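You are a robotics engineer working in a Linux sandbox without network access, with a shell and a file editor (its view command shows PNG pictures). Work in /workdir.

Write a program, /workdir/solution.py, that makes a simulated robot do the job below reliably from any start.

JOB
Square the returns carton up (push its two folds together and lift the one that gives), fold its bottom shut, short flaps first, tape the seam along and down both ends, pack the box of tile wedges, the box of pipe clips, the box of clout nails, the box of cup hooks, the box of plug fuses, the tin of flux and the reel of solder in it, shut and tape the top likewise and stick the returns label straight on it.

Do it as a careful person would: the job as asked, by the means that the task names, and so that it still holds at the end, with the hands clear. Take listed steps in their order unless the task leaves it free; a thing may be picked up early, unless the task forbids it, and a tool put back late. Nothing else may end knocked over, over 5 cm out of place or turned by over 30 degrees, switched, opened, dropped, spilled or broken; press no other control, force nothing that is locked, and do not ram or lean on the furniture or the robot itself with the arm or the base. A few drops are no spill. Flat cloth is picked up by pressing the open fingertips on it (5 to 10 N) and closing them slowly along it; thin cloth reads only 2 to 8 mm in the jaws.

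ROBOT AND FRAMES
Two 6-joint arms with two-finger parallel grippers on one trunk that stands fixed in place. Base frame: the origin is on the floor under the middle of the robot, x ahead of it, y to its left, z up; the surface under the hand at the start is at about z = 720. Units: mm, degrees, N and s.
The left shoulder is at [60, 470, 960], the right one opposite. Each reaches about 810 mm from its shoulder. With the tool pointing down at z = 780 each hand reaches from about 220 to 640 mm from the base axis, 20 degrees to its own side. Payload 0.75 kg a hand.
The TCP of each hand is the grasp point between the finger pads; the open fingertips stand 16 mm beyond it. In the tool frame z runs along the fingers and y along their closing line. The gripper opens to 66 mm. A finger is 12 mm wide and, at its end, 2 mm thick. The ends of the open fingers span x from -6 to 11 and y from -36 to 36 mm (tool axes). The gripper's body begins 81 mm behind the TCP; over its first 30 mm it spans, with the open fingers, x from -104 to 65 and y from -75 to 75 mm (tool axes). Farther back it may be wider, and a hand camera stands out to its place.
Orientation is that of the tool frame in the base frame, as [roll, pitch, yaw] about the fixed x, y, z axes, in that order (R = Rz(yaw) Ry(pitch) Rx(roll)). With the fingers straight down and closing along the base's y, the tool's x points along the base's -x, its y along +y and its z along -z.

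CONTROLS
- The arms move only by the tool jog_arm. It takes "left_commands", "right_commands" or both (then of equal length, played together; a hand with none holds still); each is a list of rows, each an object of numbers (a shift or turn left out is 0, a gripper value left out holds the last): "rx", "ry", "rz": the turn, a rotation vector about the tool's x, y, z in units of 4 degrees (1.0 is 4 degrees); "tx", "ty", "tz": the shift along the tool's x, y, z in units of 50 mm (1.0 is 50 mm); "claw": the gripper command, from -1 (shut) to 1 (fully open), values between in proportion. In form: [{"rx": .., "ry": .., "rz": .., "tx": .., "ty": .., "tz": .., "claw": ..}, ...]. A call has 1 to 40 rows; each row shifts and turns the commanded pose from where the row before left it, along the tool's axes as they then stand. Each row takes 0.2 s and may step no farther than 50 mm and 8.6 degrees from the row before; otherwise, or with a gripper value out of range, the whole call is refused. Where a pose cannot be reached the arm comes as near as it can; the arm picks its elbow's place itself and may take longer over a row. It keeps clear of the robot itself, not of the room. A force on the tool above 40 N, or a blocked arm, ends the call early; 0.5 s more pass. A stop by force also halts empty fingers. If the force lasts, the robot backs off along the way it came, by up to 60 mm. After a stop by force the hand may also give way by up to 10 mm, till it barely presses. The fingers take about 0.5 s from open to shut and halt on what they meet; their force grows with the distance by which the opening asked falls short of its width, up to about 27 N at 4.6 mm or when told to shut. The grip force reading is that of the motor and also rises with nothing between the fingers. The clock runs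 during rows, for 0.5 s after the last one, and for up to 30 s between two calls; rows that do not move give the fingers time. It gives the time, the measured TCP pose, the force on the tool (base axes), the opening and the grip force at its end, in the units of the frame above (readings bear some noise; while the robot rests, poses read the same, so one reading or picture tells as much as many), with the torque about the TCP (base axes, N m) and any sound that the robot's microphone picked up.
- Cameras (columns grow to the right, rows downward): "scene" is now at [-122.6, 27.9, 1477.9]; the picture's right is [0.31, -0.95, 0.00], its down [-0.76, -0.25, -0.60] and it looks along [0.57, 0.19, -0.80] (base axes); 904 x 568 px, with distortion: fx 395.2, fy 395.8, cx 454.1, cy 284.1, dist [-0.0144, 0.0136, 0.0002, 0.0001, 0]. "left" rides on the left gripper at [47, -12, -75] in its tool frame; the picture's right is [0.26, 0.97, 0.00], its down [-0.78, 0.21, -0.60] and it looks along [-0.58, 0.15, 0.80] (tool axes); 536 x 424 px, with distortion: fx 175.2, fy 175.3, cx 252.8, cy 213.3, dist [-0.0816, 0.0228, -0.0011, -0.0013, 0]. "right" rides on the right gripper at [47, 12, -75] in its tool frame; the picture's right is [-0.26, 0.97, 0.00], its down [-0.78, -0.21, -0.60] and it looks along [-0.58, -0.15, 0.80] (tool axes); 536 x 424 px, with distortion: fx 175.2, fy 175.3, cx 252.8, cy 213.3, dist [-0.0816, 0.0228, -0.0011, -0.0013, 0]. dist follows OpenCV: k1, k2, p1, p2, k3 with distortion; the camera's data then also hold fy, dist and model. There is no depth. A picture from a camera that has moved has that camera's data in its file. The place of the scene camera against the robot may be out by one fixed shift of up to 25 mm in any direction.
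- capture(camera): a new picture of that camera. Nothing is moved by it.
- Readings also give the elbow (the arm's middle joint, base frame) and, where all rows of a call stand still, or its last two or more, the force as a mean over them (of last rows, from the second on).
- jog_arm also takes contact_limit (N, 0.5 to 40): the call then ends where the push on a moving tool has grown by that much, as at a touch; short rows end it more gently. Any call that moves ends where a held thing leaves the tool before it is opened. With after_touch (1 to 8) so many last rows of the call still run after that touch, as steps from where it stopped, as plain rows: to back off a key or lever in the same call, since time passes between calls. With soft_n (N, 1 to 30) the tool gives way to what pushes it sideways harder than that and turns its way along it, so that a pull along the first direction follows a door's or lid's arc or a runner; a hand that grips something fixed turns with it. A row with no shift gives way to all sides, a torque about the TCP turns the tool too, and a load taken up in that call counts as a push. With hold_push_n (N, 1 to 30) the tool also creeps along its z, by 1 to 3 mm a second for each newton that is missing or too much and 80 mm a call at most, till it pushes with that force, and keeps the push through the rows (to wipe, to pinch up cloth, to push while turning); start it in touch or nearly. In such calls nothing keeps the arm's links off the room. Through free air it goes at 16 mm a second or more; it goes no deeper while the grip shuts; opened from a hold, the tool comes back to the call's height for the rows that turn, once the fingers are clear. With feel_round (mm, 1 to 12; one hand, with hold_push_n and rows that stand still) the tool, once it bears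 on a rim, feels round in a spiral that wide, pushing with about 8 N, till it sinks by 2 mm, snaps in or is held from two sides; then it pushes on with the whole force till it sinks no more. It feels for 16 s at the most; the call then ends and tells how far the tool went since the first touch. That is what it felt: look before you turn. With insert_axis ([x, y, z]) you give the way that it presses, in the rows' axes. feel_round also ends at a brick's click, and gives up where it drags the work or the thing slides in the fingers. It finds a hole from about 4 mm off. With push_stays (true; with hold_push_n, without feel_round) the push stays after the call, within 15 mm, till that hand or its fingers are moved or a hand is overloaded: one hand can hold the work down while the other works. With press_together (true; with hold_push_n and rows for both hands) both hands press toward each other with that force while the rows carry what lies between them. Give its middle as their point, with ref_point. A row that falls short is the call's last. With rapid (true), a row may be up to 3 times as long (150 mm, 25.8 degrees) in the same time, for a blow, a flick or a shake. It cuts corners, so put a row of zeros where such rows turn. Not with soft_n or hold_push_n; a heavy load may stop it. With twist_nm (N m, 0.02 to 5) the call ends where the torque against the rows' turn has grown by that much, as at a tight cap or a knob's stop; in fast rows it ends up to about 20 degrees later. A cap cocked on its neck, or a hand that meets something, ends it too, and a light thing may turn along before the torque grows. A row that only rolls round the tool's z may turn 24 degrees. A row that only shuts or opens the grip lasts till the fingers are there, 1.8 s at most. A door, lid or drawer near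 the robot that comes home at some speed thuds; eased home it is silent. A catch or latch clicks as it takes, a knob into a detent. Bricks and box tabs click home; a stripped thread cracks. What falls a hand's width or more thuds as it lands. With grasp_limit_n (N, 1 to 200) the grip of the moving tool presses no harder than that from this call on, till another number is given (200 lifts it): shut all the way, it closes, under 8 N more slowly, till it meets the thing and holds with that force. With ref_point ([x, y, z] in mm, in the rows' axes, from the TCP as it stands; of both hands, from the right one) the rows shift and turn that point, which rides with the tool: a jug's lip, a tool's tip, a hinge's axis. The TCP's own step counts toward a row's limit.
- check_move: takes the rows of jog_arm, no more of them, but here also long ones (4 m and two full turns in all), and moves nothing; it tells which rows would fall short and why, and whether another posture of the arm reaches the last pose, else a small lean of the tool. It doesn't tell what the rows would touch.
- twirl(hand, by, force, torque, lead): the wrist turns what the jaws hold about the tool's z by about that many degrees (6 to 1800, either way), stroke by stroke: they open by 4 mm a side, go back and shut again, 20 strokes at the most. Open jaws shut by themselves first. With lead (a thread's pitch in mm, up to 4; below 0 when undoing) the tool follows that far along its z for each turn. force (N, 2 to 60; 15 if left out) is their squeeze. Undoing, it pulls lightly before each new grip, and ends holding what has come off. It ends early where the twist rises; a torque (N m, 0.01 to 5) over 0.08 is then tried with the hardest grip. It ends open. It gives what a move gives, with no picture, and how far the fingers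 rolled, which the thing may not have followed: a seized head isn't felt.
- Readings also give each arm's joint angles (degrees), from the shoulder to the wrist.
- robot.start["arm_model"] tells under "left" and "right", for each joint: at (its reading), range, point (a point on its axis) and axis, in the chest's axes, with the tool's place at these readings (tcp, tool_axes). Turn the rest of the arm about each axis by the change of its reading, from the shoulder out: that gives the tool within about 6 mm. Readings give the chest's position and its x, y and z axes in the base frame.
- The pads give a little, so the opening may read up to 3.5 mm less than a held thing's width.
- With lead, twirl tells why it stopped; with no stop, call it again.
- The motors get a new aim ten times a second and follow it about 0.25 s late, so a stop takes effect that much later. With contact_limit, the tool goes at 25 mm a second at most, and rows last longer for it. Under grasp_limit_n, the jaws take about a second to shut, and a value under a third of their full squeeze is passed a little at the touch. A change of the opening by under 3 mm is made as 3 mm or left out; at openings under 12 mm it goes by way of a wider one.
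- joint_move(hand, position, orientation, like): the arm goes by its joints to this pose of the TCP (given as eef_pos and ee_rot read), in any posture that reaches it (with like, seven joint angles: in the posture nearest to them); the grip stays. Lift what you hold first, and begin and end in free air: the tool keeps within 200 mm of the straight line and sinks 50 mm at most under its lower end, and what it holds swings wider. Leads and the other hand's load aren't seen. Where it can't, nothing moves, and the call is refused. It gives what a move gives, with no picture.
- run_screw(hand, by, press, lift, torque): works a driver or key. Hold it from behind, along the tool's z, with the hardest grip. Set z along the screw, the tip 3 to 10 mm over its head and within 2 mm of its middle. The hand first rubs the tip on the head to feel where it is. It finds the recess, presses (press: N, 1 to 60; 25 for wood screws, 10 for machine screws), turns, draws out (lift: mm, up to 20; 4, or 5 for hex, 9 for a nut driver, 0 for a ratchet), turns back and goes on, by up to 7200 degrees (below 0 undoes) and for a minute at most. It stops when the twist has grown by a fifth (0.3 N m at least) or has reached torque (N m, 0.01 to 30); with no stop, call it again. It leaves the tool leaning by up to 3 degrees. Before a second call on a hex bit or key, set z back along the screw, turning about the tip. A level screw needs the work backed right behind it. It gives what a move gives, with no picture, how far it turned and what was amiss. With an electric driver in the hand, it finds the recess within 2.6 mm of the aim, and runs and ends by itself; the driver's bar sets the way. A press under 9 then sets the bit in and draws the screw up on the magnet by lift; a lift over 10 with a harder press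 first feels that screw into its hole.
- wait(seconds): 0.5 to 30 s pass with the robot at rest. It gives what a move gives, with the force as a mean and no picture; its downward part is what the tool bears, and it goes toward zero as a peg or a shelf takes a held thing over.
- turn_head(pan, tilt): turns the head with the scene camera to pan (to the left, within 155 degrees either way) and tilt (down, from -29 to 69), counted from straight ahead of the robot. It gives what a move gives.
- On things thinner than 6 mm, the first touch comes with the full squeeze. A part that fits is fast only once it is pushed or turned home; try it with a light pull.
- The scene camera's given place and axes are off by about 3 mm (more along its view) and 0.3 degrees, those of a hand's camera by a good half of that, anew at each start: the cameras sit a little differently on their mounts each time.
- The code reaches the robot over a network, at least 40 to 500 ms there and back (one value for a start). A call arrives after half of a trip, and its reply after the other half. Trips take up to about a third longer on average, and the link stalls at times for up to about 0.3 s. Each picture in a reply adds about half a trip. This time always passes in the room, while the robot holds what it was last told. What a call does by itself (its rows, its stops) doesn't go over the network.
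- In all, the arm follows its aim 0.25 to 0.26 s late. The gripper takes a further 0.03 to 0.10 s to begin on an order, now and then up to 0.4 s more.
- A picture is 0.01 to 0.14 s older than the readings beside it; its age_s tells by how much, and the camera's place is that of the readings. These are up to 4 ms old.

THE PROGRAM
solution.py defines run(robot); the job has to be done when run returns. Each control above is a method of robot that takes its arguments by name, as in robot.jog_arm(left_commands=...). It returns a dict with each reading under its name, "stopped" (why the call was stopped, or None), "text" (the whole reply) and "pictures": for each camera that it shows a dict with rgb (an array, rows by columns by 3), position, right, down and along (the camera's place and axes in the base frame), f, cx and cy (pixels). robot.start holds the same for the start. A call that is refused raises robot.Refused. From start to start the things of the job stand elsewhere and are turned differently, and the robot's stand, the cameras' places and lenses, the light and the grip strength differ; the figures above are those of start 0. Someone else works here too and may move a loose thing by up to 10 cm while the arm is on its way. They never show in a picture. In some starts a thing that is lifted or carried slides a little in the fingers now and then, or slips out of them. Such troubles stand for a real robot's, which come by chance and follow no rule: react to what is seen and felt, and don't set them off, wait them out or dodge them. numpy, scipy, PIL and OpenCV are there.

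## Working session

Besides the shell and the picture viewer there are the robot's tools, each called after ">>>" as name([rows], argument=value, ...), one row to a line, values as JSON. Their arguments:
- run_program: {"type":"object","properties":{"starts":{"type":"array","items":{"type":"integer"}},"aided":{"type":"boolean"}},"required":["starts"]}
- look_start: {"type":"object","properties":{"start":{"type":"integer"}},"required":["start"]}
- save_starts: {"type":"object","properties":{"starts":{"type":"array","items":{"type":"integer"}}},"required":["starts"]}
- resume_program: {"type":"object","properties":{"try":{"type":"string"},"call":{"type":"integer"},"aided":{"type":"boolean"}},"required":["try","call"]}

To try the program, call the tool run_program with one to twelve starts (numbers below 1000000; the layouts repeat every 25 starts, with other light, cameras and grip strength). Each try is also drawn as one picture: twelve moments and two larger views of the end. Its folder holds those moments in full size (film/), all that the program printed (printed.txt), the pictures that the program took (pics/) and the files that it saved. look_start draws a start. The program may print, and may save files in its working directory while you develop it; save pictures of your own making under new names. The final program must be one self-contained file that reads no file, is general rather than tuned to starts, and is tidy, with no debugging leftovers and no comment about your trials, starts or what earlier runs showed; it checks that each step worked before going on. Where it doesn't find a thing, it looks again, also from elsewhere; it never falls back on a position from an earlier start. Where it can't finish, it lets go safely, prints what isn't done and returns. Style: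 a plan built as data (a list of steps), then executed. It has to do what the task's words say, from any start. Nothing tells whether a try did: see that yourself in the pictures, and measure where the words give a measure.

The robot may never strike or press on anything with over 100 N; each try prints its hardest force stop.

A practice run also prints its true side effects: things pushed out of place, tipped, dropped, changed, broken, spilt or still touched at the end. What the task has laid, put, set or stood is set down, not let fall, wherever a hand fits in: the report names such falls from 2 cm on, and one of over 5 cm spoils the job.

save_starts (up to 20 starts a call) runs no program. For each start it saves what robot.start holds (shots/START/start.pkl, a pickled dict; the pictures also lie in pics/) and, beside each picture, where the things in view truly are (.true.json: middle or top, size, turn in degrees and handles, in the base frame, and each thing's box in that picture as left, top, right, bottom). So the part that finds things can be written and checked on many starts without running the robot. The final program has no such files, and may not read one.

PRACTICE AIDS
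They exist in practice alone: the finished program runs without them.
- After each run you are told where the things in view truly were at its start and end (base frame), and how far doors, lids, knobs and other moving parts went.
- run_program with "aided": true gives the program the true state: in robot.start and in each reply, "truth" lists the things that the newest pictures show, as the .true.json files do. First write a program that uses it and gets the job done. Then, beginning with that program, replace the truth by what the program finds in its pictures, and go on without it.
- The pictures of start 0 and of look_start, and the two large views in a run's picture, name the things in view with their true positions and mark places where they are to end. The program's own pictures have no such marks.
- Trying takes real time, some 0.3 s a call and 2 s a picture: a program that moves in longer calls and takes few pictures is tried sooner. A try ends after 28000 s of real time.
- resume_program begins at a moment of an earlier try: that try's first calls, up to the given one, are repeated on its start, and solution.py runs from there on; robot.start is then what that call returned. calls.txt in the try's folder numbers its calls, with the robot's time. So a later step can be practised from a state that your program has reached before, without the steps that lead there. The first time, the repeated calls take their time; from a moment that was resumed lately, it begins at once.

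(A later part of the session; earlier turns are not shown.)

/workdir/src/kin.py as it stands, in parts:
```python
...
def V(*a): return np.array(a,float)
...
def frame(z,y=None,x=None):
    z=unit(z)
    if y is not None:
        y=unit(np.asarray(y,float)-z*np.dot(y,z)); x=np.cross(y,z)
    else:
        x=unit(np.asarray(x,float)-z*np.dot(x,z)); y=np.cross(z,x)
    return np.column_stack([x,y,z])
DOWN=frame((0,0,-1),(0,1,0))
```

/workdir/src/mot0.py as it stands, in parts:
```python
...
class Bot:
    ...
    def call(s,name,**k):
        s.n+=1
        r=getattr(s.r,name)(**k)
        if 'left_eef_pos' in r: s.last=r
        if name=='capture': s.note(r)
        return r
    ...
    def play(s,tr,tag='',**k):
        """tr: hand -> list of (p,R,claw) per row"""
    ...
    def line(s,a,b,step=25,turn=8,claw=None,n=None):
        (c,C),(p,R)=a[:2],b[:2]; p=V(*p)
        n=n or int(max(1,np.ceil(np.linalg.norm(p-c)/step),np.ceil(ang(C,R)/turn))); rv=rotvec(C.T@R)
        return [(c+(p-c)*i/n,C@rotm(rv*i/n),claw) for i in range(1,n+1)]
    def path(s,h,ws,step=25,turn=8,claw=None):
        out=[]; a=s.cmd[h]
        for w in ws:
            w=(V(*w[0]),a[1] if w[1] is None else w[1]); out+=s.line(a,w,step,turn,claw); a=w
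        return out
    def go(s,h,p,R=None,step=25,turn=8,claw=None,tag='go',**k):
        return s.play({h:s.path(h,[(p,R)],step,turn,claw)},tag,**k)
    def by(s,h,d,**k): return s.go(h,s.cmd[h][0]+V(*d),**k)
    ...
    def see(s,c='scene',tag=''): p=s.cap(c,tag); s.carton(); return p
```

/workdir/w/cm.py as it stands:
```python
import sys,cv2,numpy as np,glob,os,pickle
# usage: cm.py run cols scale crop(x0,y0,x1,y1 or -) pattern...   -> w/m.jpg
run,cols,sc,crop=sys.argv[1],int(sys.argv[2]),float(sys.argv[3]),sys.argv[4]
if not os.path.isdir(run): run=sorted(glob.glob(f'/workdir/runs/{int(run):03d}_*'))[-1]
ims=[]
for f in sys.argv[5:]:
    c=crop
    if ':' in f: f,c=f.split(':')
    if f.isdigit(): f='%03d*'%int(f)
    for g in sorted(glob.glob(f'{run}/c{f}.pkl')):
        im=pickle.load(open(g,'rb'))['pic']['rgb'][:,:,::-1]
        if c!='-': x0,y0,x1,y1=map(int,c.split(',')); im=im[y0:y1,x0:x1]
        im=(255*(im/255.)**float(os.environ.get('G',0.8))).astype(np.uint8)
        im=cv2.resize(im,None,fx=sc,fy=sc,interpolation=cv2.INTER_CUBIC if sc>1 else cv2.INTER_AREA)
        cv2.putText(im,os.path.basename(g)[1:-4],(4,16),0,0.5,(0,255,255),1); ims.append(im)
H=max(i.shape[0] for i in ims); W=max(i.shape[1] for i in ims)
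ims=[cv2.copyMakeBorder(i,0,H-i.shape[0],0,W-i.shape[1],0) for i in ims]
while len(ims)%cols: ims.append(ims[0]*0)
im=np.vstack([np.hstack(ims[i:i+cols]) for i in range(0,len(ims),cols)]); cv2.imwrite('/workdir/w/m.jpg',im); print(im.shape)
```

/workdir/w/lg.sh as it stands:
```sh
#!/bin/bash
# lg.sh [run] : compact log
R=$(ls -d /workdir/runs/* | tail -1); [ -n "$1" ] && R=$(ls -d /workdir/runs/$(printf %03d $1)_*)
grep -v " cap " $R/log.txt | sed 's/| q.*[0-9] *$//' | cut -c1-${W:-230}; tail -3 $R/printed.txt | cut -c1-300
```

>>> run_program(starts=[7], aided=true)

```text
start 7: the program ran to its end; ended at 64 s after 46 calls; force stops 0; side effects: returns right is still touched; returns left is still touched; returns wedges is still touched; picture: runs/010_start7/film.png
truly, at the start (base frame, mm): returns carton middle [390.0, -75.0, 722.0], turned -90.0 degrees; box of tile wedges middle [391.0, 173.0, 738.0], turned -16.0 degrees; returns carton inside top [345.0, -75.0, 808.0], turned -90.0 degrees; box of pipe clips middle [247.0, 144.0, 737.0], turned -10.0 degrees; box of clout nails middle [556.0, 247.0, 736.0], turned 45.0 degrees; box of cup hooks middle [244.0, 295.0, 734.0], turned -54.0 degrees; box of plug fuses middle [572.0, -89.0, 731.0], turned -177.0 degrees; tin of flux middle [621.0, 72.0, 737.0], turned -66.0 degrees; reel of solder middle [452.0, 312.0, 734.0], turned -78.0 degrees; returns label middle [615.0, -395.0, 795.0], turned -90.0 degrees; returns carton front bottom flap middle [296.0, -75.0, 722.0], turned to 0.0 degrees (shut 90.0, open 0.0); returns carton left bottom flap middle [300.0, -40.0, 729.0], turned to 0.0 degrees (shut 90.0, open 0.0); returns carton left wall middle [390.0, -40.0, 729.0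], turned to 2.0 degrees (shut 90.0, open 0.0); returns carton back bottom flap middle [296.0, -245.0, 732.0], turned to 0.0 degrees (shut 90.0, open 0.0); returns carton back wall middle [390.0, -245.0, 732.0], turned to 178.0 degrees (shut 90.0, open 0.0); returns carton left top flap middle [480.0, -40.0, 729.0], turned to 0.0 degrees (shut 90.0, open 0.0)
truly, at the end (base frame, mm): returns carton middle [392.0, -74.0, 732.0], turned -89.0 degrees; box of tile wedges middle [392.0, 176.0, 738.0], turned -15.0 degrees; returns carton inside top [347.0, -82.0, 818.0], turned -89.0 degrees; box of pipe clips middle [247.0, 144.0, 737.0], turned -10.0 degrees; box of clout nails middle [556.0, 247.0, 736.0], turned 45.0 degrees; box of cup hooks middle [244.0, 295.0, 734.0], turned -54.0 degrees; box of plug fuses middle [572.0, -89.0, 731.0], turned -177.0 degrees; tin of flux middle [621.0, 72.0, 737.0], turned -66.0 degrees; reel of solder middle [452.0, 312.0, 734.0], turned -78.0 degrees; returns label middle [615.0, -395.0, 795.0], turned -90.0 degrees; returns carton left wall middle [391.0, -12.0, 807.0], turned to 51.3 degrees (shut 90.0, open 0.0); returns carton right wall middle [395.0, -254.0, 784.0], turned to 51.3 degrees (shut 90.0, open 0.0); returns carton left bottom flap middle [301.0, -13.0, 807.0], turned to 0.0 degrees (shut 90.0, open 0.0); returns carton back wall middle [394.0, -191.0, 859.0], turned to 128.7 degrees (shut 90.0, open 0.0); returns carton right bottom flap middle [305.0, -255.0, 784.0], turned to -0.0 degrees (shut 90.0, open 0.0); returns carton left top flap middle [481.0, -10.0, 807.0], turned to 0.0 degrees (shut 90.0, open 0.0)
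truly, parts that move: returns carton front bottom flap turns from 90 (shut) to 0 (open) degrees: 0 at the start, 0 to 0.1 on the way, 0.1 at the end; returns carton left bottom flap turns from 90 (shut) to 0 (open) degrees: 0 at the start, 0 to 0 on the way, 0 at the end; returns carton left wall turns from 90 (shut) to 0 (open) degrees: 2 at the start, 2 to 94.2 on the way, 51.3 at the end; returns carton back bottom flap turns from 90 (shut) to 0 (open) degrees: 0 at the start, 0 to 0 on the way, 0 at the end; returns carton back wall turns from 90 (shut) to 0 (open) degrees: 178 at the start, 85.8 to 178 on the way, 128.7 at the end; returns carton left top flap turns from 90 (shut) to 0 (open) degrees: 0 at the start, 0 to 0 on the way, 0 at the end; returns carton back top flap turns from 90 (shut) to 0 (open) degrees: 0 at the start, 0 to 0 on the way, 0 at the end; returns carton front top flap turns from 90 (shut) to 0 (open) degrees: 0 at the start, 0 to 0 on the way, 0 at the end
```

```bash
cd /workdir; w/lg.sh | sed 's/ gun .*\]\]//; s/ [a-z]*f=[-0-9]*//g' | tail -n +19; python3 w/cm.py 10 5 1.2 330,170,630,420 '*scene'
```

```text
14 both R 387,-371,737 e 0,-21,-4 F 0,-13,2 w 0 
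15 both L 395,54,740 e 18,31,0 F -9,25,12 w 0 
15 both R 387,-372,737 e 2,-33,-3 F -1,-18,1 w 0 
16 both L 396,54,740 e 19,31,0 F -6,22,12 w 0 
16 both R 387,-370,755 e 2,-34,-8 F 0,-19,-2 w 0 
17 both L 399,53,740 e 27,40,0 F -9,28,17 w 0 
17 both R 387,-370,755 e 4,-44,-8 F -1,-24,0 w 0 
    C [400.0, -75.0, 722.0] y-92.0 t0 lw=8 bw=172
19 both L 399,53,740 e 23,32,0 F -1,20,11 w 0 
19 both R 387,-368,769 e 2,-36,-8 F -2,-20,0 w 0 
    C [401.0, -76.0, 722.0] y-92.0 t0 lw=13 bw=167
21 both L 396,57,740 e 10,14,-3 F 5,1,3 w 0 
21 both R 385,-360,787 e -2,-14,-5 F 1,-6,-3 w 0 
    C [397.0, -73.0, 723.0] y-92.0 t1 lw=18 bw=162
23 go R 386,-361,797 e -6,-5,-7 F 0,-2,-4 w 0 
    C [397.0, -72.0, 730.0] y-91.0 t4 lw=12 bw=168
25 go R 390,-355,822 e -2,-15,-7 F 0,-7,-2 w 0 
    C [398.0, -71.0, 739.0] y-91.0 t8 lw=11 bw=169
27 go R 389,-333,845 e -3,-11,-7 F 0,-5,-3 w 0 
    C [397.0, -74.0, 725.0] y-90.0 t2 lw=36 bw=144
29 go R 392,-310,864 e 0,-11,-7 F 1,-5,-1 w 0 
    C [396.0, -75.0, 722.0] y-90.0 t0 lw=50 bw=130
31 go R 394,-285,883 e 2,-12,-3 F -2,-7,4 w 0 
    C [397.0, -75.0, 722.0] y-89.0 t0 lw=61 bw=119
33 go L 388,65,754 e -2,3,-2 F 1,2,4 w 0 
    C [394.0, -74.0, 732.0] y-88.0 t5 lw=66 bw=114
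35 go R 393,-252,898 e 1,-6,2 F -4,-5,4 w 0 
    C [394.0, -74.0, 733.0] y-88.0 t5 lw=78 bw=102 rw=78
37 go R 393,-206,901 e 1,-5,0 F -4,-4,4 w 0 
    C [395.0, -75.0, 733.0] y-88.0 t6 lw=94 bw=86 rw=94
39 go R 394,-237,892 e 2,-1,-7 F 4,2,0 w 0 
    C [395.0, -74.0, 733.0] y-88.0 t5 lw=84 bw=96 rw=84
41 go R 392,-265,885 e 0,-1,-7 F 5,1,-1 w 0 
    C [392.0, -74.0, 734.0] y-89.0 t5 lw=74 bw=106 rw=74
43 go R 392,-292,873 e 0,-1,-6 F 4,1,-1 w 0 
    C [392.0, -74.0, 733.0] y-89.0 t5 lw=63 bw=117
45 go R 393,-315,861 e 1,0,-1 F 2,0,0 w 0 
    C [392.0, -74.0, 732.0] y-89.0 t5 lw=51 bw=129
(1200, 1800, 3)
```

View /workdir/w/m.jpg

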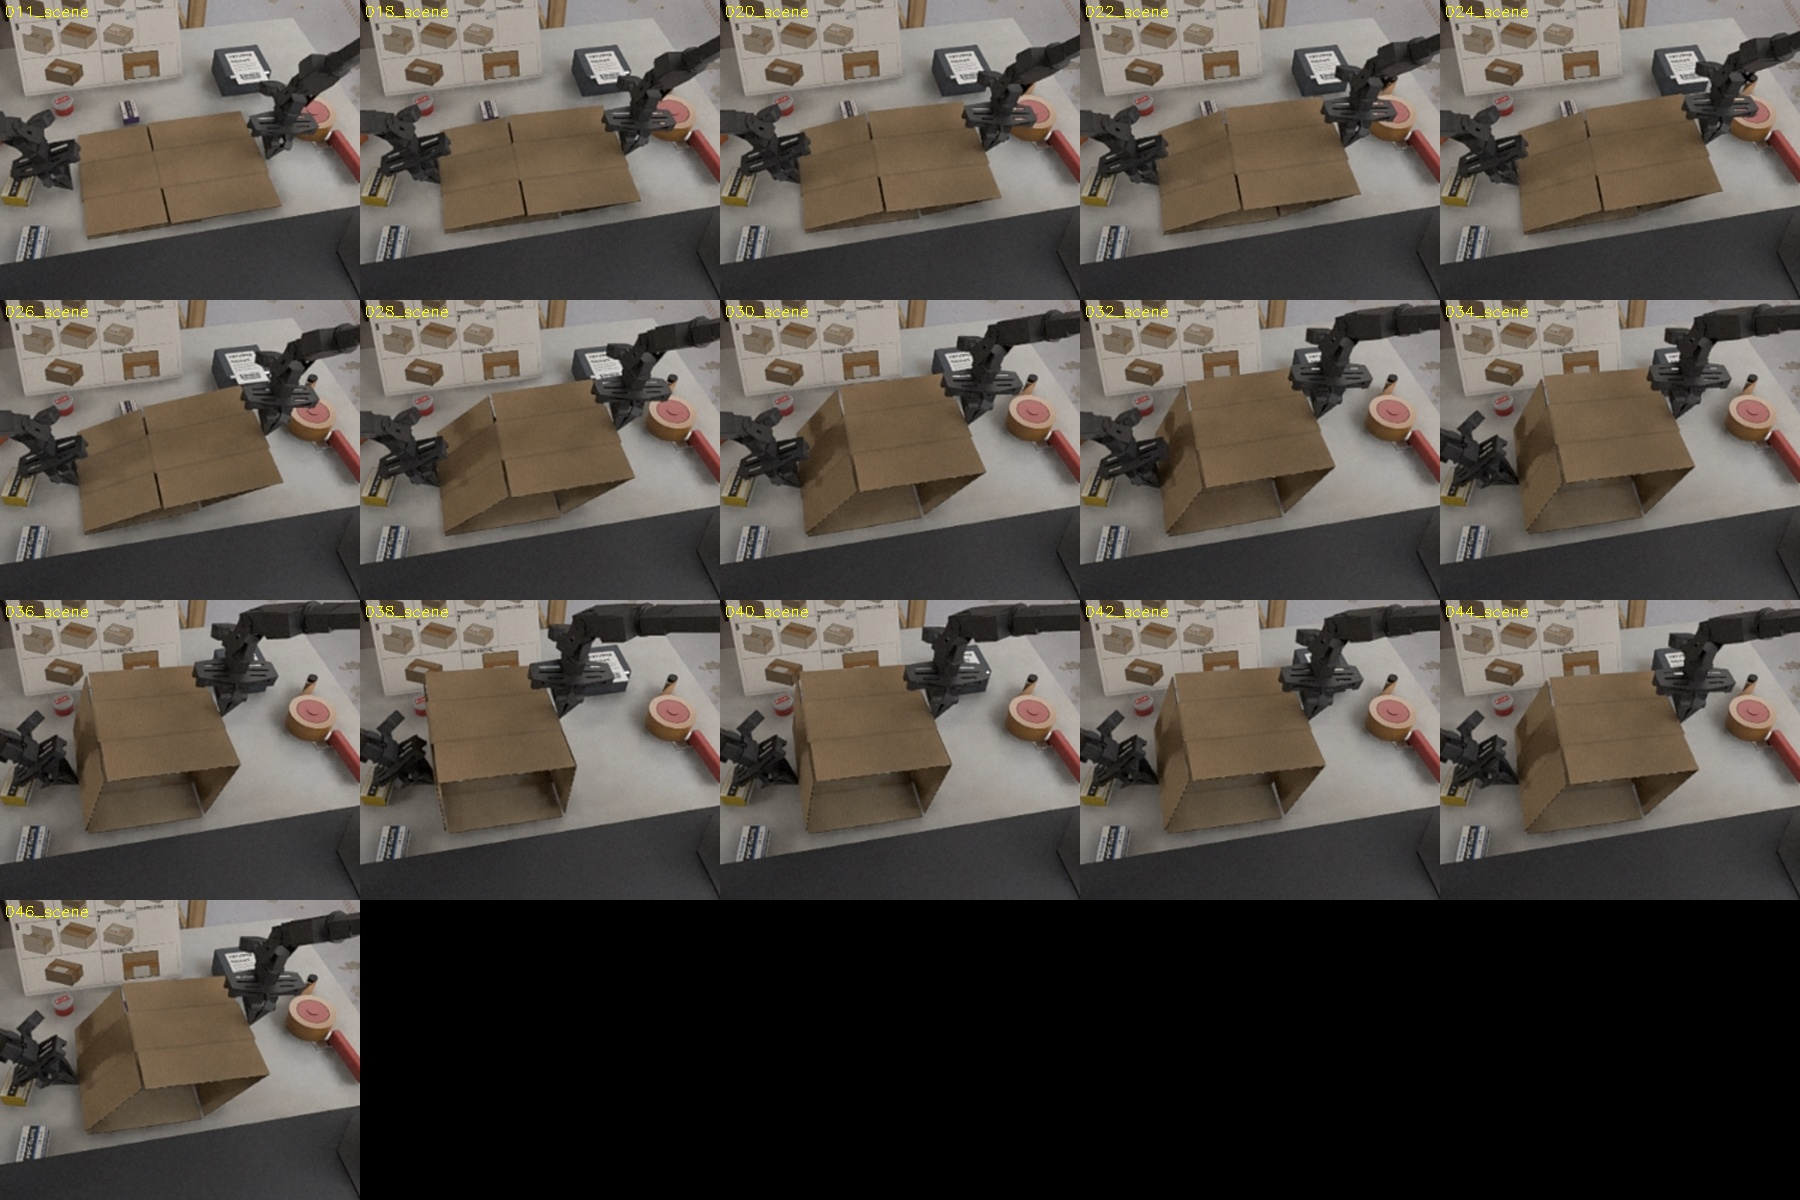

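```bash
cd /workdir
cat > src/e3.py <<'EOF'
def run(robot):
    b=Bot(robot)
    tip=lambda p,R: V(*p)-R[:,2]*16
    RR=frame((0,0.2,-1),y=(0,1,0)); FR=V(392,-195,724)
    b.cmd['right']=(tip(FR+V(0,-8,-8)+170*V(0,-np.cos(np.radians(50)),np.sin(np.radians(50))),RR),RR)
    b.by('left',(0,5,150)); b.by('right',(0,-70,-40),step=8); b.see(); b.by('right',(0,-20,60)); b.see(); b.call('wait',seconds=10); b.see()
    b.go('left',(300,400,1000),DOWN)
    def state():
        c=V(*b.T['returns carton']['centre']); th=b.T['returns carton left wall']['now']; return V(c[0],c[1]-120,724),th
    for top in (120,140,160):
        FR,th=state()
        P=lambda t,dz: tip(FR+V(0,-np.cos(np.radians(t)),np.sin(np.radians(t)))*170+V(0,25,dz),DOWN)
        b.go('right',P(th,60),DOWN); b.go('right',P(th,-3),step=6)
        for t in list(range(int(th)+15,top,15))+[top]:
            b.go('right',P(t,-3),step=6)
        b.see()
        b.by('right',(0,0,10),step=3); b.go('right',V(*b.cmd['right'][0][:2],960),step=6); b.see()
EOF
cat src/kin.py src/mot0.py src/e3.py > solution.py
```

```text
(no output)
```

>>> resume_program(try="runs/010_start7", call=45, aided=true)

```text
start 7: the program ran to its end; ended at 176 s after 50 calls; force stops 0; side effects: none; picture: runs/011_start7/film.png
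truly, at the start (base frame, mm): returns carton middle [390.0, -75.0, 722.0], turned -90.0 degrees; box of tile wedges middle [391.0, 173.0, 738.0], turned -16.0 degrees; returns carton inside top [345.0, -75.0, 808.0], turned -90.0 degrees; box of pipe clips middle [247.0, 144.0, 737.0], turned -10.0 degrees; box of clout nails middle [556.0, 247.0, 736.0], turned 45.0 degrees; box of cup hooks middle [244.0, 295.0, 734.0], turned -54.0 degrees; box of plug fuses middle [572.0, -89.0, 731.0], turned -177.0 degrees; tin of flux middle [621.0, 72.0, 737.0], turned -66.0 degrees; reel of solder middle [452.0, 312.0, 734.0], turned -78.0 degrees; returns label middle [615.0, -395.0, 795.0], turned -90.0 degrees; returns carton front bottom flap middle [296.0, -75.0, 722.0], turned to 0.0 degrees (shut 90.0, open 0.0); returns carton left bottom flap middle [300.0, -40.0, 729.0], turned to 0.0 degrees (shut 90.0, open 0.0); returns carton left wall middle [390.0, -40.0, 729.0], turned to 2.0 degrees (shut 90.0, open 0.0); returns carton back bottom flap middle [296.0, -245.0, 732.0], turned to 0.0 degrees (shut 90.0, open 0.0); returns carton back wall middle [390.0, -245.0, 732.0], turned to 178.0 degrees (shut 90.0, open 0.0); returns carton left top flap middle [480.0, -40.0, 729.0], turned to 0.0 degrees (shut 90.0, open 0.0)
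truly, at the end (base frame, mm): returns carton middle [391.0, -72.0, 722.0], turned -89.0 degrees; box of tile wedges middle [392.0, 176.0, 738.0], turned -15.0 degrees; returns carton inside top [346.0, -73.0, 808.0], turned -89.0 degrees; box of pipe clips middle [247.0, 144.0, 737.0], turned -10.0 degrees; box of clout nails middle [556.0, 247.0, 736.0], turned 45.0 degrees; box of cup hooks middle [244.0, 295.0, 734.0], turned -54.0 degrees; box of plug fuses middle [572.0, -89.0, 731.0], turned -177.0 degrees; tin of flux middle [621.0, 72.0, 737.0], turned -66.0 degrees; reel of solder middle [452.0, 312.0, 734.0], turned -78.0 degrees; returns label middle [615.0, -395.0, 795.0], turned -90.0 degrees; returns carton left wall middle [390.0, -26.0, 766.0], turned to 28.2 degrees (shut 90.0, open 0.0); returns carton left top flap middle [480.0, -24.0, 765.0], turned to 0.0 degrees (shut 90.0, open 0.0); returns carton left bottom flap middle [300.0, -28.0, 765.0], turned to 0.0 degrees (shut 90.0, open 0.0); returns carton front top flap middle [485.0, -70.0, 722.0], turned to -0.0 degrees (shut 90.0, open 0.0); returns carton back wall middle [394.0, -222.0, 806.0], turned to 151.8 degrees (shut 90.0, open 0.0); returns carton front bottom flap middle [297.0, -74.0, 722.0], turned to 0.0 degrees (shut 90.0, open 0.0)
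truly, parts that move: returns carton front bottom flap turns from 90 (shut) to 0 (open) degrees: 0 at the start, 0 to 0.1 on the way, 0 at the end; returns carton left bottom flap turns from 90 (shut) to 0 (open) degrees: 0 at the start, 0 to 0 on the way, 0 at the end; returns carton left wall turns from 90 (shut) to 0 (open) degrees: 2 at the start, 2 to 94.2 on the way, 28.2 at the end; returns carton back bottom flap turns from 90 (shut) to 0 (open) degrees: 0 at the start, 0 to 0 on the way, 0 at the end; returns carton back wall turns from 90 (shut) to 0 (open) degrees: 178 at the start, 85.8 to 178 on the way, 151.8 at the end; returns carton left top flap turns from 90 (shut) to 0 (open) degrees: 0 at the start, 0 to 0 on the way, 0 at the end; returns carton back top flap turns from 90 (shut) to 0 (open) degrees: 0 at the start, 0 to 0 on the way, 0 at the end; returns carton front top flap turns from 90 (shut) to 0 (open) degrees: 0 at the start, 0 to 0 on the way, -0 at the end
```

```bash
cd /workdir; w/lg.sh | sed 's/ gun .*\]\]//; s/ [a-z]*f=[-0-9]*//g'
```

```text
1 go L 383,72,896 e -5,2,-9 F 0,0,-2 w 0 
2 go R 392,-385,826 e 0,0,4 F 1,1,1 w 0 
    C [391.0, -72.0, 722.0] y-89.0 t0 lw=30 bw=150
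4 go R 385,-403,876 e -7,3,-6 F 1,0,-4 w 0 
    C [391.0, -72.0, 722.0] y-89.0 t0 lw=30 bw=150
    C [391.0, -72.0, 722.0] y-89.0 t0 lw=30 bw=150
8 go L 298,398,1000 e -2,-2,0 F 3,-1,1 w 0 
9 go R 388,-316,884 e -3,-1,0 F -4,-1,-1 w 0 
10 go R 393,-314,825 e 2,1,4 F 0,0,2 w 0 
11 go R 388,-293,847 e -3,-4,-8 F 1,1,-3 w 0 
12 go R 389,-257,877 e -2,-3,-6 F 0,0,-2 w 0 
13 go R 390,-217,900 e -1,-3,0 F -3,-2,0 w 0 
14 go R 391,-172,907 e 0,-2,0 F -3,-3,0 w 0 
15 go R 390,-129,902 e -1,-3,0 F -3,-5,-1 w 0 
16 go R 392,-87,885 e 1,-3,-1 F -3,-2,0 w 0 
17 go R 393,-84,884 e 2,-2,0 F -3,-4,0 w 0 
    C [391.0, -72.0, 722.0] y-89.0 t0 lw=28 bw=152
19 go R 392,-85,887 e 1,-3,-7 F -2,-2,-1 w 0 
20 go R 391,-84,944 e 0,-2,-16 F 1,1,-2 w 0 
    C [391.0, -72.0, 722.0] y-89.0 t0 lw=28 bw=152
22 go R 393,-320,878 e 2,-3,-3 F 4,1,-2 w 0 
23 go R 392,-317,824 e 1,0,6 F 0,-1,1 w 0 
24 go R 387,-294,847 e -4,-3,-6 F 1,0,-2 w 0 
25 go R 388,-260,876 e -4,-3,-6 F 0,0,-2 w 0 
26 go R 390,-220,901 e -2,-3,2 F -4,-3,-1 w 0 
27 go R 390,-175,907 e -1,-2,1 F -2,-3,-1 w 0 
28 go R 390,-131,904 e -1,-2,1 F -3,-3,0 w 0 
29 go R 392,-91,889 e 1,-4,1 F -3,-4,-1 w 0 
30 go R 391,-56,862 e 0,-4,1 F -3,-6,0 w 0 
31 go R 392,-41,848 e 1,-4,1 F -4,-5,-1 w 0 
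    C [391.0, -72.0, 722.0] y-89.0 t0 lw=28 bw=152
33 go R 392,-40,853 e 1,-4,-3 F -2,-2,0 w 0 
34 go R 393,-40,947 e 2,-3,-13 F -1,-1,-1 w 0 
    C [391.0, -72.0, 722.0] y-89.0 t0 lw=28 bw=152
36 go R 391,-317,879 e 0,-1,-1 F 5,2,-1 w 0 
37 go R 393,-316,826 e 2,1,9 F 0,0,2 w 0 
38 go R 387,-295,848 e -4,-4,-5 F 1,1,-4 w 0 
39 go R 388,-259,879 e -3,-2,-2 F -1,-1,-1 w 0 
40 go R 390,-219,903 e -1,-2,3 F -2,-2,0 w 0 
41 go R 391,-175,911 e 0,-2,4 F -3,-2,-1 w 0 
42 go R 392,-132,906 e 1,-3,4 F -4,-4,0 w 0 
43 go R 392,-90,890 e 1,-2,3 F -4,-3,0 w 0 
44 go R 392,-54,865 e 0,-3,4 F -3,-5,0 w 0 
45 go R 392,-27,830 e 1,-4,3 F -3,-5,1 w 0 
46 go R 392,-13,798 e 1,-5,3 F -3,-6,0 w 0 
    C [391.0, -72.0, 722.0] y-89.0 t0 lw=28 bw=152
48 go R 392,-12,802 e 1,-5,-3 F -3,-4,0 w 0 
49 go R 394,-9,955 e 2,-1,-5 F -2,-2,0 w 0 
    C [391.0, -72.0, 722.0] y-89.0 t0 lw=28 bw=152
```

```bash
cd /workdir; cat > src/e3.py <<'EOF'
def cs(a): return np.cos(np.radians(a)),np.sin(np.radians(a))
def run(robot):
    b=Bot(robot); b.see()
    tip=lambda p,R: V(*p)-R[:,2]*16
    RL=frame((0,-0.9,-1),x=(0,-1,1))
    def state():
        c=V(*b.T['returns carton']['centre']); th=b.T['returns carton left wall']['now']; return V(c[0],c[1]-120,724),th
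    def P(FR,t,push=4,press=0):
        pit=max(45,t/2); c,s=cs(pit); R=frame((0,c,-s),y=(0,s,c)); c2,s2=cs(t)
        d=min(47,33/cs(t/2)[1]) if t>45 else 10
        low=FR+V(0,-c2,s2)*(170-d)+V(0,-s2,-c2)*(4-push)
        return low+R[:,1]*33-R[:,2]*16-V(0,0,press),R
    for top in (120,140,160):
        FR,th=state()
        b.go('left',tip(FR+V(3,255,80),RL),RL,claw=1); b.go('left',tip(FR+V(3,248,12),RL),step=8)
        p,R=P(FR,th); b.go('right',p+V(0,-50,70),R,claw=1); b.go('right',p+V(0,-40,-5),R,step=10); b.go('right',p,step=10)
        b.play({'right':b.path('right',[P(FR,t,8,max(0,t-75)*0.7) for t in np.arange(th,92,4)],step=12)},'arc'); b.see()
        b.go('left',tip(FR+V(3,300,50),RL)); b.go('left',tip(FR+V(-50,500,250),RL))
        b.play({'right':b.path('right',[P(FR,t,8,12) for t in np.arange(92,top+1,4)],step=12)},'over'); b.see()
        b.play({'right':b.path('right',[P(FR,t,4,4) for t in np.arange(top,top-70,-4)],step=12)},'back'); b.see()
        b.by('right',(0,-60,50),step=8); b.see()
EOF
cat src/kin.py src/mot0.py src/e3.py > solution.py
```

```text
(no output)
```

>>> resume_program(try="runs/011_start7", call=53, aided=true)

```text
start 7: the program crashed; ended at 86 s after 1 calls; force stops 0; side effects: none; picture: runs/012_start7/film.png
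truly, at the start (base frame, mm): returns carton middle [390.0, -75.0, 722.0], turned -90.0 degrees; box of tile wedges middle [391.0, 173.0, 738.0], turned -16.0 degrees; returns carton inside top [345.0, -75.0, 808.0], turned -90.0 degrees; box of pipe clips middle [247.0, 144.0, 737.0], turned -10.0 degrees; box of clout nails middle [556.0, 247.0, 736.0], turned 45.0 degrees; box of cup hooks middle [244.0, 295.0, 734.0], turned -54.0 degrees; box of plug fuses middle [572.0, -89.0, 731.0], turned -177.0 degrees; tin of flux middle [621.0, 72.0, 737.0], turned -66.0 degrees; reel of solder middle [452.0, 312.0, 734.0], turned -78.0 degrees; returns label middle [615.0, -395.0, 795.0], turned -90.0 degrees; returns carton front bottom flap middle [296.0, -75.0, 722.0], turned to 0.0 degrees (shut 90.0, open 0.0); returns carton left bottom flap middle [300.0, -40.0, 729.0], turned to 0.0 degrees (shut 90.0, open 0.0); returns carton left wall middle [390.0, -40.0, 729.0], turned to 2.0 degrees (shut 90.0, open 0.0); returns carton back bottom flap middle [296.0, -245.0, 732.0], turned to 0.0 degrees (shut 90.0, open 0.0); returns carton back wall middle [390.0, -245.0, 732.0], turned to 178.0 degrees (shut 90.0, open 0.0); returns carton left top flap middle [480.0, -40.0, 729.0], turned to 0.0 degrees (shut 90.0, open 0.0)
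truly, at the end (base frame, mm): returns carton middle [391.0, -72.0, 722.0], turned -89.0 degrees; box of tile wedges middle [392.0, 176.0, 738.0], turned -15.0 degrees; returns carton inside top [346.0, -73.0, 808.0], turned -89.0 degrees; box of pipe clips middle [247.0, 144.0, 737.0], turned -10.0 degrees; box of clout nails middle [556.0, 247.0, 736.0], turned 45.0 degrees; box of cup hooks middle [244.0, 295.0, 734.0], turned -54.0 degrees; box of plug fuses middle [572.0, -89.0, 731.0], turned -177.0 degrees; tin of flux middle [621.0, 72.0, 737.0], turned -66.0 degrees; reel of solder middle [452.0, 312.0, 734.0], turned -78.0 degrees; returns label middle [615.0, -395.0, 795.0], turned -90.0 degrees; returns carton right wall middle [395.0, -267.0, 764.0], turned to 29.6 degrees (shut 90.0, open 0.0); red tape gun middle [424.0, -523.0, 749.0], turned 5.0 degrees; returns carton right bottom flap middle [305.0, -269.0, 764.0], turned to -0.0 degrees (shut 90.0, open 0.0); returns carton back wall middle [394.0, -220.0, 810.0], turned to 150.4 degrees (shut 90.0, open 0.0); returns carton back bottom flap middle [300.0, -222.0, 810.0], turned to 0.0 degrees (shut 90.0, open 0.0); returns carton back top flap middle [488.0, -218.0, 810.0], turned to 0.0 degrees (shut 90.0, open 0.0)
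truly, parts that move: returns carton front bottom flap turns from 90 (shut) to 0 (open) degrees: 0 at the start, 0 to 0 on the way, 0 at the end; returns carton left bottom flap turns from 90 (shut) to 0 (open) degrees: 0 at the start, 0 to 0 on the way, 0 at the end; returns carton left wall turns from 90 (shut) to 0 (open) degrees: 2 at the start, 2 to 51.6 on the way, 29.6 at the end; returns carton back bottom flap turns from 90 (shut) to 0 (open) degrees: 0 at the start, 0 to 0 on the way, 0 at the end; returns carton back wall turns from 90 (shut) to 0 (open) degrees: 178 at the start, 128.4 to 178 on the way, 150.4 at the end; returns carton left top flap turns from 90 (shut) to 0 (open) degrees: 0 at the start, 0 to 0 on the way, 0 at the end; returns carton right wall turns from 90 (shut) to 0 (open) degrees: 51.6 at the start, 29.6 to 51.6 on the way, 29.6 at the end; returns carton right bottom flap turns from 90 (shut) to 0 (open) degrees: -0 at the start, -0 to -0 on the way, -0 at the end
Traceback (most recent call last):
  File "solution.py", line 158, in run
    FR,th=state()
          ~~~~~^^
  File "solution.py", line 151, in state
    c=V(*b.T['returns carton']['centre']); th=b.T['returns carton left wall']['now']; return V(c[0],c[1]-120,724),th
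                                              ~~~^^^^^^^^^^^^^^^^^^^^^^^^^^^^
KeyError: 'returns carton left wall'
```

```bash
cd /workdir; w/lg.sh | sed 's/ gun .*\]\]//; s/ [a-z]*f=[-0-9]*//g' | grep -v " go "; sed -n '44,54p' runs/011_start7/calls.txt | tr '\n' ';'; python3 w/cm.py 12 5 1.0 300,150,630,420 '*scene'
```

```text
    C [391.0, -72.0, 722.0] y-89.0 t0 rw=30 bw=150
    c=V(*b.T['returns carton']['centre']); th=b.T['returns carton left wall']['now']; return V(c[0],c[1]-120,724),th
                                              ~~~^^^^^^^^^^^^^^^^^^^^^^^^^^^^
KeyError: 'returns carton left wall'
44 61.2 s capture;45 63.1 s jog_arm;46 65.3 s jog_arm;47 68.2 s jog_arm;48 68.5 s capture;49 70.0 s jog_arm;50 70.2 s capture;51 81.1 s wait;52 81.3 s capture;53 85.2 s jog_arm;54 86.8 s jog_arm;(270, 1650, 3)
```

```bash
cd /workdir; sed -i "s/th=b.T\['returns carton left wall'\]\['now'\]/th=180-b.T['returns carton back wall']['now']/" src/e3.py; cat src/kin.py src/mot0.py src/e3.py > solution.py
```

```text
(no output)
```

>>> resume_program(try="runs/011_start7", call=53, aided=true)

```text
start 7: the program crashed; ended at 136 s after 25 calls; force stops 0; side effects: returns right is still touched; picture: runs/013_start7/film.png
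truly, at the start (base frame, mm): returns carton middle [390.0, -75.0, 722.0], turned -90.0 degrees; box of tile wedges middle [391.0, 173.0, 738.0], turned -16.0 degrees; returns carton inside top [345.0, -75.0, 808.0], turned -90.0 degrees; box of pipe clips middle [247.0, 144.0, 737.0], turned -10.0 degrees; box of clout nails middle [556.0, 247.0, 736.0], turned 45.0 degrees; box of cup hooks middle [244.0, 295.0, 734.0], turned -54.0 degrees; box of plug fuses middle [572.0, -89.0, 731.0], turned -177.0 degrees; tin of flux middle [621.0, 72.0, 737.0], turned -66.0 degrees; reel of solder middle [452.0, 312.0, 734.0], turned -78.0 degrees; returns label middle [615.0, -395.0, 795.0], turned -90.0 degrees; returns carton front bottom flap middle [296.0, -75.0, 722.0], turned to 0.0 degrees (shut 90.0, open 0.0); returns carton left bottom flap middle [300.0, -40.0, 729.0], turned to 0.0 degrees (shut 90.0, open 0.0); returns carton left wall middle [390.0, -40.0, 729.0], turned to 2.0 degrees (shut 90.0, open 0.0); returns carton back bottom flap middle [296.0, -245.0, 732.0], turned to 0.0 degrees (shut 90.0, open 0.0); returns carton back wall middle [390.0, -245.0, 732.0], turned to 178.0 degrees (shut 90.0, open 0.0); returns carton left top flap middle [480.0, -40.0, 729.0], turned to 0.0 degrees (shut 90.0, open 0.0)
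truly, at the end (base frame, mm): returns carton middle [422.0, 100.0, 722.0], turned -83.0 degrees; box of tile wedges middle [400.0, 248.0, 738.0], turned 5.0 degrees; returns carton inside top [378.0, 94.0, 808.0], turned -83.0 degrees; box of pipe clips middle [226.0, 207.0, 737.0], turned 53.0 degrees; box of clout nails middle [564.0, 262.0, 736.0], turned 43.0 degrees; box of cup hooks middle [244.0, 295.0, 734.0], turned -54.0 degrees; reel of solder middle [452.0, 312.0, 734.0], turned -78.0 degrees; returns label middle [615.0, -395.0, 795.0], turned -90.0 degrees; returns carton right wall middle [447.0, -88.0, 773.0], turned to 36.4 degrees (shut 90.0, open 0.0); returns carton back wall middle [440.0, -35.0, 826.0], turned to 143.6 degrees (shut 90.0, open 0.0); returns carton right bottom flap middle [358.0, -99.0, 772.0], turned to -0.0 degrees (shut 90.0, open 0.0); returns carton right top flap middle [536.0, -76.0, 772.0], turned to -0.0 degrees (shut 90.0, open 0.0); returns carton back bottom flap middle [347.0, -48.0, 826.0], turned to 0.0 degrees (shut 90.0, open 0.0); returns carton back top flap middle [533.0, -23.0, 826.0], turned to 0.0 degrees (shut 90.0, open 0.0); returns carton front bottom flap middle [329.0, 88.0, 722.0], turned to 0.0 degrees (shut 90.0, open 0.0); returns carton left wall middle [416.0, 152.0, 776.0], turned to 36.4 degrees (shut 90.0, open 0.0)
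truly, parts that move: returns carton front bottom flap turns from 90 (shut) to 0 (open) degrees: 0 at the start, 0 to 0 on the way, 0 at the end; returns carton left bottom flap turns from 90 (shut) to 0 (open) degrees: 0 at the start, 0 to 0.4 on the way, 0.4 at the end; returns carton left wall turns from 90 (shut) to 0 (open) degrees: 2 at the start, 2 to 59.1 on the way, 36.4 at the end; returns carton back bottom flap turns from 90 (shut) to 0 (open) degrees: 0 at the start, 0 to 0 on the way, 0 at the end; returns carton back wall turns from 90 (shut) to 0 (open) degrees: 178 at the start, 121 to 178 on the way, 143.6 at the end; returns carton left top flap turns from 90 (shut) to 0 (open) degrees: 0 at the start, 0 to 0 on the way, 0 at the end; returns carton right wall turns from 90 (shut) to 0 (open) degrees: 29.6 at the start, 27.3 to 59.1 on the way, 36.4 at the end; returns carton right bottom flap turns from 90 (shut) to 0 (open) degrees: -0 at the start, -0 to -0 on the way, -0 at the end
Traceback (most recent call last):
  File "solution.py", line 163, in run
    b.play({'right':b.path('right',[P(FR,t,8,12) for t in np.arange(92,top+1,4)],step=12)},'over'); b.see()
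    ~~~~~~^^^^^^^^^^^^^^^^^^^^^^^^^^^^^^^^^^^^^^^^^^^^^^^^^^^^^^^^^^^^^^^^^^^^^^^^^^^^^^^^^^^^^^^^
  File "solution.py", line 87, in play
    if not sol: raise Unreachable(f'{tag} {h} row {i} {p}')
                ^^^^^^^^^^^^^^^^^^^^^^^^^^^^^^^^^^^^^^^^^^^
<run_path>.Unreachable: over right row 24 [400.         103.06727335 829.68748787]
```

```bash
cd /workdir; w/lg.sh | sed 's/ gun .*\]\]//; s/ [a-z]*f=[-0-9]*//g' | grep -v " go "; python3 w/cm.py 13 5 1.0 300,150,630,420 '*scene'
```

```text
    C [391.0, -72.0, 722.0] y-89.0 t0 rw=30 bw=150
7 arc R 416,-219,873 e 25,-42,2 F -6,-24,11 w 66 
    C [416.0, -46.0, 724.0] y-91.0 t1 rw=59 bw=121 lw=59
11 over R 398,-108,858 e 7,-6,4 F -3,-4,1 w 66 
    C [401.0, 100.0, 730.0] y-90.0 t4 rw=38 bw=142
13 back R 398,-258,860 e 7,-2,9 F 0,0,2 w 66 
    C [400.0, 99.0, 722.0] y-90.0 t0 rw=30 bw=150 lw=30
    C [400.0, 99.0, 722.0] y-90.0 t0 rw=30 bw=150 lw=30
22 arc R 457,-146,866 e 57,-141,-6 F 2,0,1 w 66 
      STOP row 11 (right hand): the arm was blocked (hand on something outside); cmd is now the measured one
    C [423.0, 100.0, 722.0] y-82.0 t0 rw=37 bw=143 lw=37
    if not sol: raise Unreachable(f'{tag} {h} row {i} {p}')
                ^^^^^^^^^^^^^^^^^^^^^^^^^^^^^^^^^^^^^^^^^^^
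<run_path>.Unreachable: over right row 24 [400.         103.06727335 829.68748787]
(540, 1650, 3)
```

View /workdir/w/m.jpg

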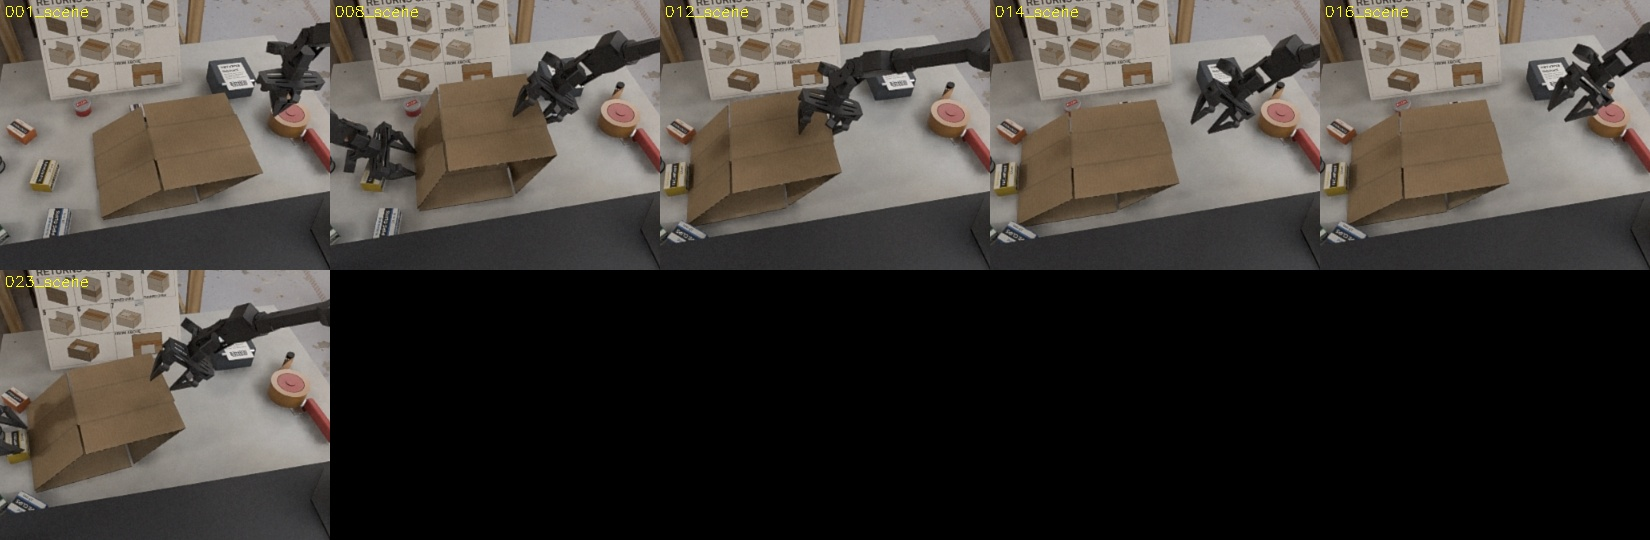

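```bash
cd /workdir; python3 - <<'EOF'
s=open('src/e3.py').read()
s=s.replace("def P(FR,t,push=4,press=0):","def P(FR,t,push=4,press=0,d=None):").replace("d=min(47,33/cs(t/2)[1]) if t>45 else 10","d=d or 33/cs(t/2)[1]")
s=s.replace("p,R=P(FR,th);","p,R=P(FR,th,d=18);").replace("[P(FR,t,8,max(0,t-75)*0.7) for t in np.arange(th,92,4)]","[P(FR,t,8,0,18) for t in np.arange(th,101,4)]")
s=s.replace("        b.go('left',tip(FR+V(3,300,50),RL));","        b.go('right',*P(FR,100,8,14),step=4); b.see()\n        b.go('left',tip(FR+V(3,300,50),RL));").replace("np.arange(92,top+1,4)","np.arange(100,top+1,4)").replace("P(FR,t,8,12)","P(FR,t,8,14)").replace("(120,140,160)","(125,150)")
open('src/e3.py','w').write(s)
EOF
cat src/kin.py src/mot0.py src/e3.py > solution.py
```

```text
(no output)
```

>>> resume_program(try="runs/011_start7", call=53, aided=true)

```text
start 7: the program ran to its end; ended at 155 s after 35 calls; force stops 2, the hardest at 40 N; side effects: none; picture: runs/014_start7/film.png
truly, at the start (base frame, mm): returns carton middle [390.0, -75.0, 722.0], turned -90.0 degrees; box of tile wedges middle [391.0, 173.0, 738.0], turned -16.0 degrees; returns carton inside top [345.0, -75.0, 808.0], turned -90.0 degrees; box of pipe clips middle [247.0, 144.0, 737.0], turned -10.0 degrees; box of clout nails middle [556.0, 247.0, 736.0], turned 45.0 degrees; box of cup hooks middle [244.0, 295.0, 734.0], turned -54.0 degrees; box of plug fuses middle [572.0, -89.0, 731.0], turned -177.0 degrees; tin of flux middle [621.0, 72.0, 737.0], turned -66.0 degrees; reel of solder middle [452.0, 312.0, 734.0], turned -78.0 degrees; returns label middle [615.0, -395.0, 795.0], turned -90.0 degrees; returns carton front bottom flap middle [296.0, -75.0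, 722.0], turned to 0.0 degrees (shut 90.0, open 0.0); returns carton left bottom flap middle [300.0, -40.0, 729.0], turned to 0.0 degrees (shut 90.0, open 0.0); returns carton left wall middle [390.0, -40.0, 729.0], turned to 2.0 degrees (shut 90.0, open 0.0); returns carton back bottom flap middle [296.0, -245.0, 732.0], turned to 0.0 degrees (shut 90.0, open 0.0); returns carton back wall middle [390.0, -245.0, 732.0], turned to 178.0 degrees (shut 90.0, open 0.0); returns carton left top flap middle [480.0, -40.0, 729.0], turned to 0.0 degrees (shut 90.0, open 0.0)
truly, at the end (base frame, mm): returns carton middle [385.0, -116.0, 722.0], turned -91.0 degrees; box of tile wedges middle [391.0, 194.0, 738.0], turned -16.0 degrees; returns carton inside top [340.0, -115.0, 808.0], turned -91.0 degrees; box of pipe clips middle [247.0, 144.0, 737.0], turned -10.0 degrees; box of clout nails middle [556.0, 247.0, 736.0], turned 45.0 degrees; box of cup hooks middle [244.0, 295.0, 734.0], turned -54.0 degrees; box of plug fuses middle [580.0, -86.0, 731.0], turned 177.0 degrees; tin of flux middle [621.0, 72.0, 737.0], turned -66.0 degrees; reel of solder middle [452.0, 312.0, 734.0], turned -78.0 degrees; returns label middle [615.0, -395.0, 795.0], turned -90.0 degrees; returns carton right wall middle [382.0, -238.0, 809.0], turned to 90.0 degrees (shut 90.0, open 0.0); returns carton right top flap middle [472.0, -240.0, 808.0], turned to -0.0 degrees (shut 90.0, open 0.0); returns carton right bottom flap middle [292.0, -236.0, 808.0], turned to -0.0 degrees (shut 90.0, open 0.0); returns carton back wall middle [385.0, -116.0, 895.0], turned to 90.0 degrees (shut 90.0, open 0.0); returns carton back top flap middle [478.0, -118.0, 895.0], turned to 0.0 degrees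 (shut 90.0, open 0.0); returns carton back bottom flap middle [291.0, -114.0, 895.0], turned to 0.0 degrees (shut 90.0, open 0.0)
truly, parts that move: returns carton front bottom flap turns from 90 (shut) to 0 (open) degrees: 0 at the start, 0 to 0.1 on the way, 0.1 at the end; returns carton left bottom flap turns from 90 (shut) to 0 (open) degrees: 0 at the start, 0 to 0 on the way, 0 at the end; returns carton left wall turns from 90 (shut) to 0 (open) degrees: 2 at the start, 2 to 110.8 on the way, 110.8 at the end; returns carton back bottom flap turns from 90 (shut) to 0 (open) degrees: 0 at the start, 0 to 0 on the way, 0 at the end; returns carton back wall turns from 90 (shut) to 0 (open) degrees: 178 at the start, 45 to 178 on the way, 90 at the end; returns carton left top flap turns from 90 (shut) to 0 (open) degrees: 0 at the start, 0 to 0 on the way, 0 at the end; returns carton right wall turns from 90 (shut) to 0 (open) degrees: 29.6 at the start, 29.6 to 135 on the way, 90 at the end; returns carton right bottom flap turns from 90 (shut) to 0 (open) degrees: -0 at the start, -0 to -0 on the way, -0 at the end
```

```bash
cd /workdir; w/lg.sh | sed 's/ gun .*\]\]//; s/ [a-z]*f=[-0-9]*//g' | grep -v " go L"; python3 w/cm.py 14 6 1.0 300,150,630,420 '*scene'
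```

```text
    C [391.0, -72.0, 722.0] y-89.0 t0 rw=30 bw=150
4 go R 396,-366,909 e 4,-4,5 F 0,0,1 w 66 
5 go R 397,-354,836 e 6,-2,7 F 0,0,1 w 66 
6 go R 395,-316,835 e 4,-4,2 F 2,-1,-1 w 66 
7 arc R 394,-160,911 e 3,-6,3 F -4,-4,1 w 66 
    C [398.0, -78.0, 724.0] y-91.0 t1 rw=99 bw=81 lw=99
9 go R 401,-154,889 e 10,-3,21 F -4,-4,18 w 66 
    C [401.0, -79.0, 722.0] y-92.0 t0 rw=105 bw=75 lw=105
13 over R 394,-96,854 e 3,-3,6 F -3,-2,2 w 66 
    C [396.0, -90.0, 722.0] y-91.0 t0 rw=135 bw=45
15 back R 398,-207,889 e 7,28,50 F -2,0,4 w 66 
      STOP row 18 (right hand): the force on the tool passed its limit at 40 N (the readings are from after the stop); cmd is now the measured one
    C [395.0, -96.0, 722.0] y-91.0 t0 rw=96 bw=84
17 go R 399,-269,931 e 1,-2,-8 F 1,0,-2 w 66 
    C [395.0, -96.0, 722.0] y-91.0 t0 rw=75 bw=105
21 go R 396,-295,968 e 1,-2,-8 F 1,0,-3 w 66 
22 go R 397,-284,904 e 2,-1,4 F 0,0,1 w 66 
23 go R 394,-245,906 e -1,-2,0 F -4,-2,0 w 66 
24 arc R 398,-181,908 e 3,-8,1 F -4,-6,2 w 66 
    C [396.0, -107.0, 722.0] y-92.0 t0 rw=104 bw=76 lw=104
26 go R 407,-182,889 e 12,-7,21 F -7,-11,24 w 66 
    C [398.0, -107.0, 722.0] y-93.0 t0 rw=106 bw=74 lw=106
30 over R 419,-66,857 e 24,5,54 F 3,2,4 w 66 
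      STOP row 13 (right hand): the force on the tool passed its limit at 40 N (the readings are from after the stop); cmd is now the measured one
    C [415.0, -58.0, 722.0] y-93.0 t0 rw=135 bw=45
32 back R 396,-209,886 e 1,12,13 F 2,3,13 w 66 
    C [385.0, -116.0, 722.0] y-91.0 t0 rw=103 bw=77
34 go R 392,-280,919 e -2,0,-4 F 3,2,-2 w 66 
    C [385.0, -116.0, 722.0] y-91.0 t0 rw=90 bw=90
(540, 1980, 3)
```

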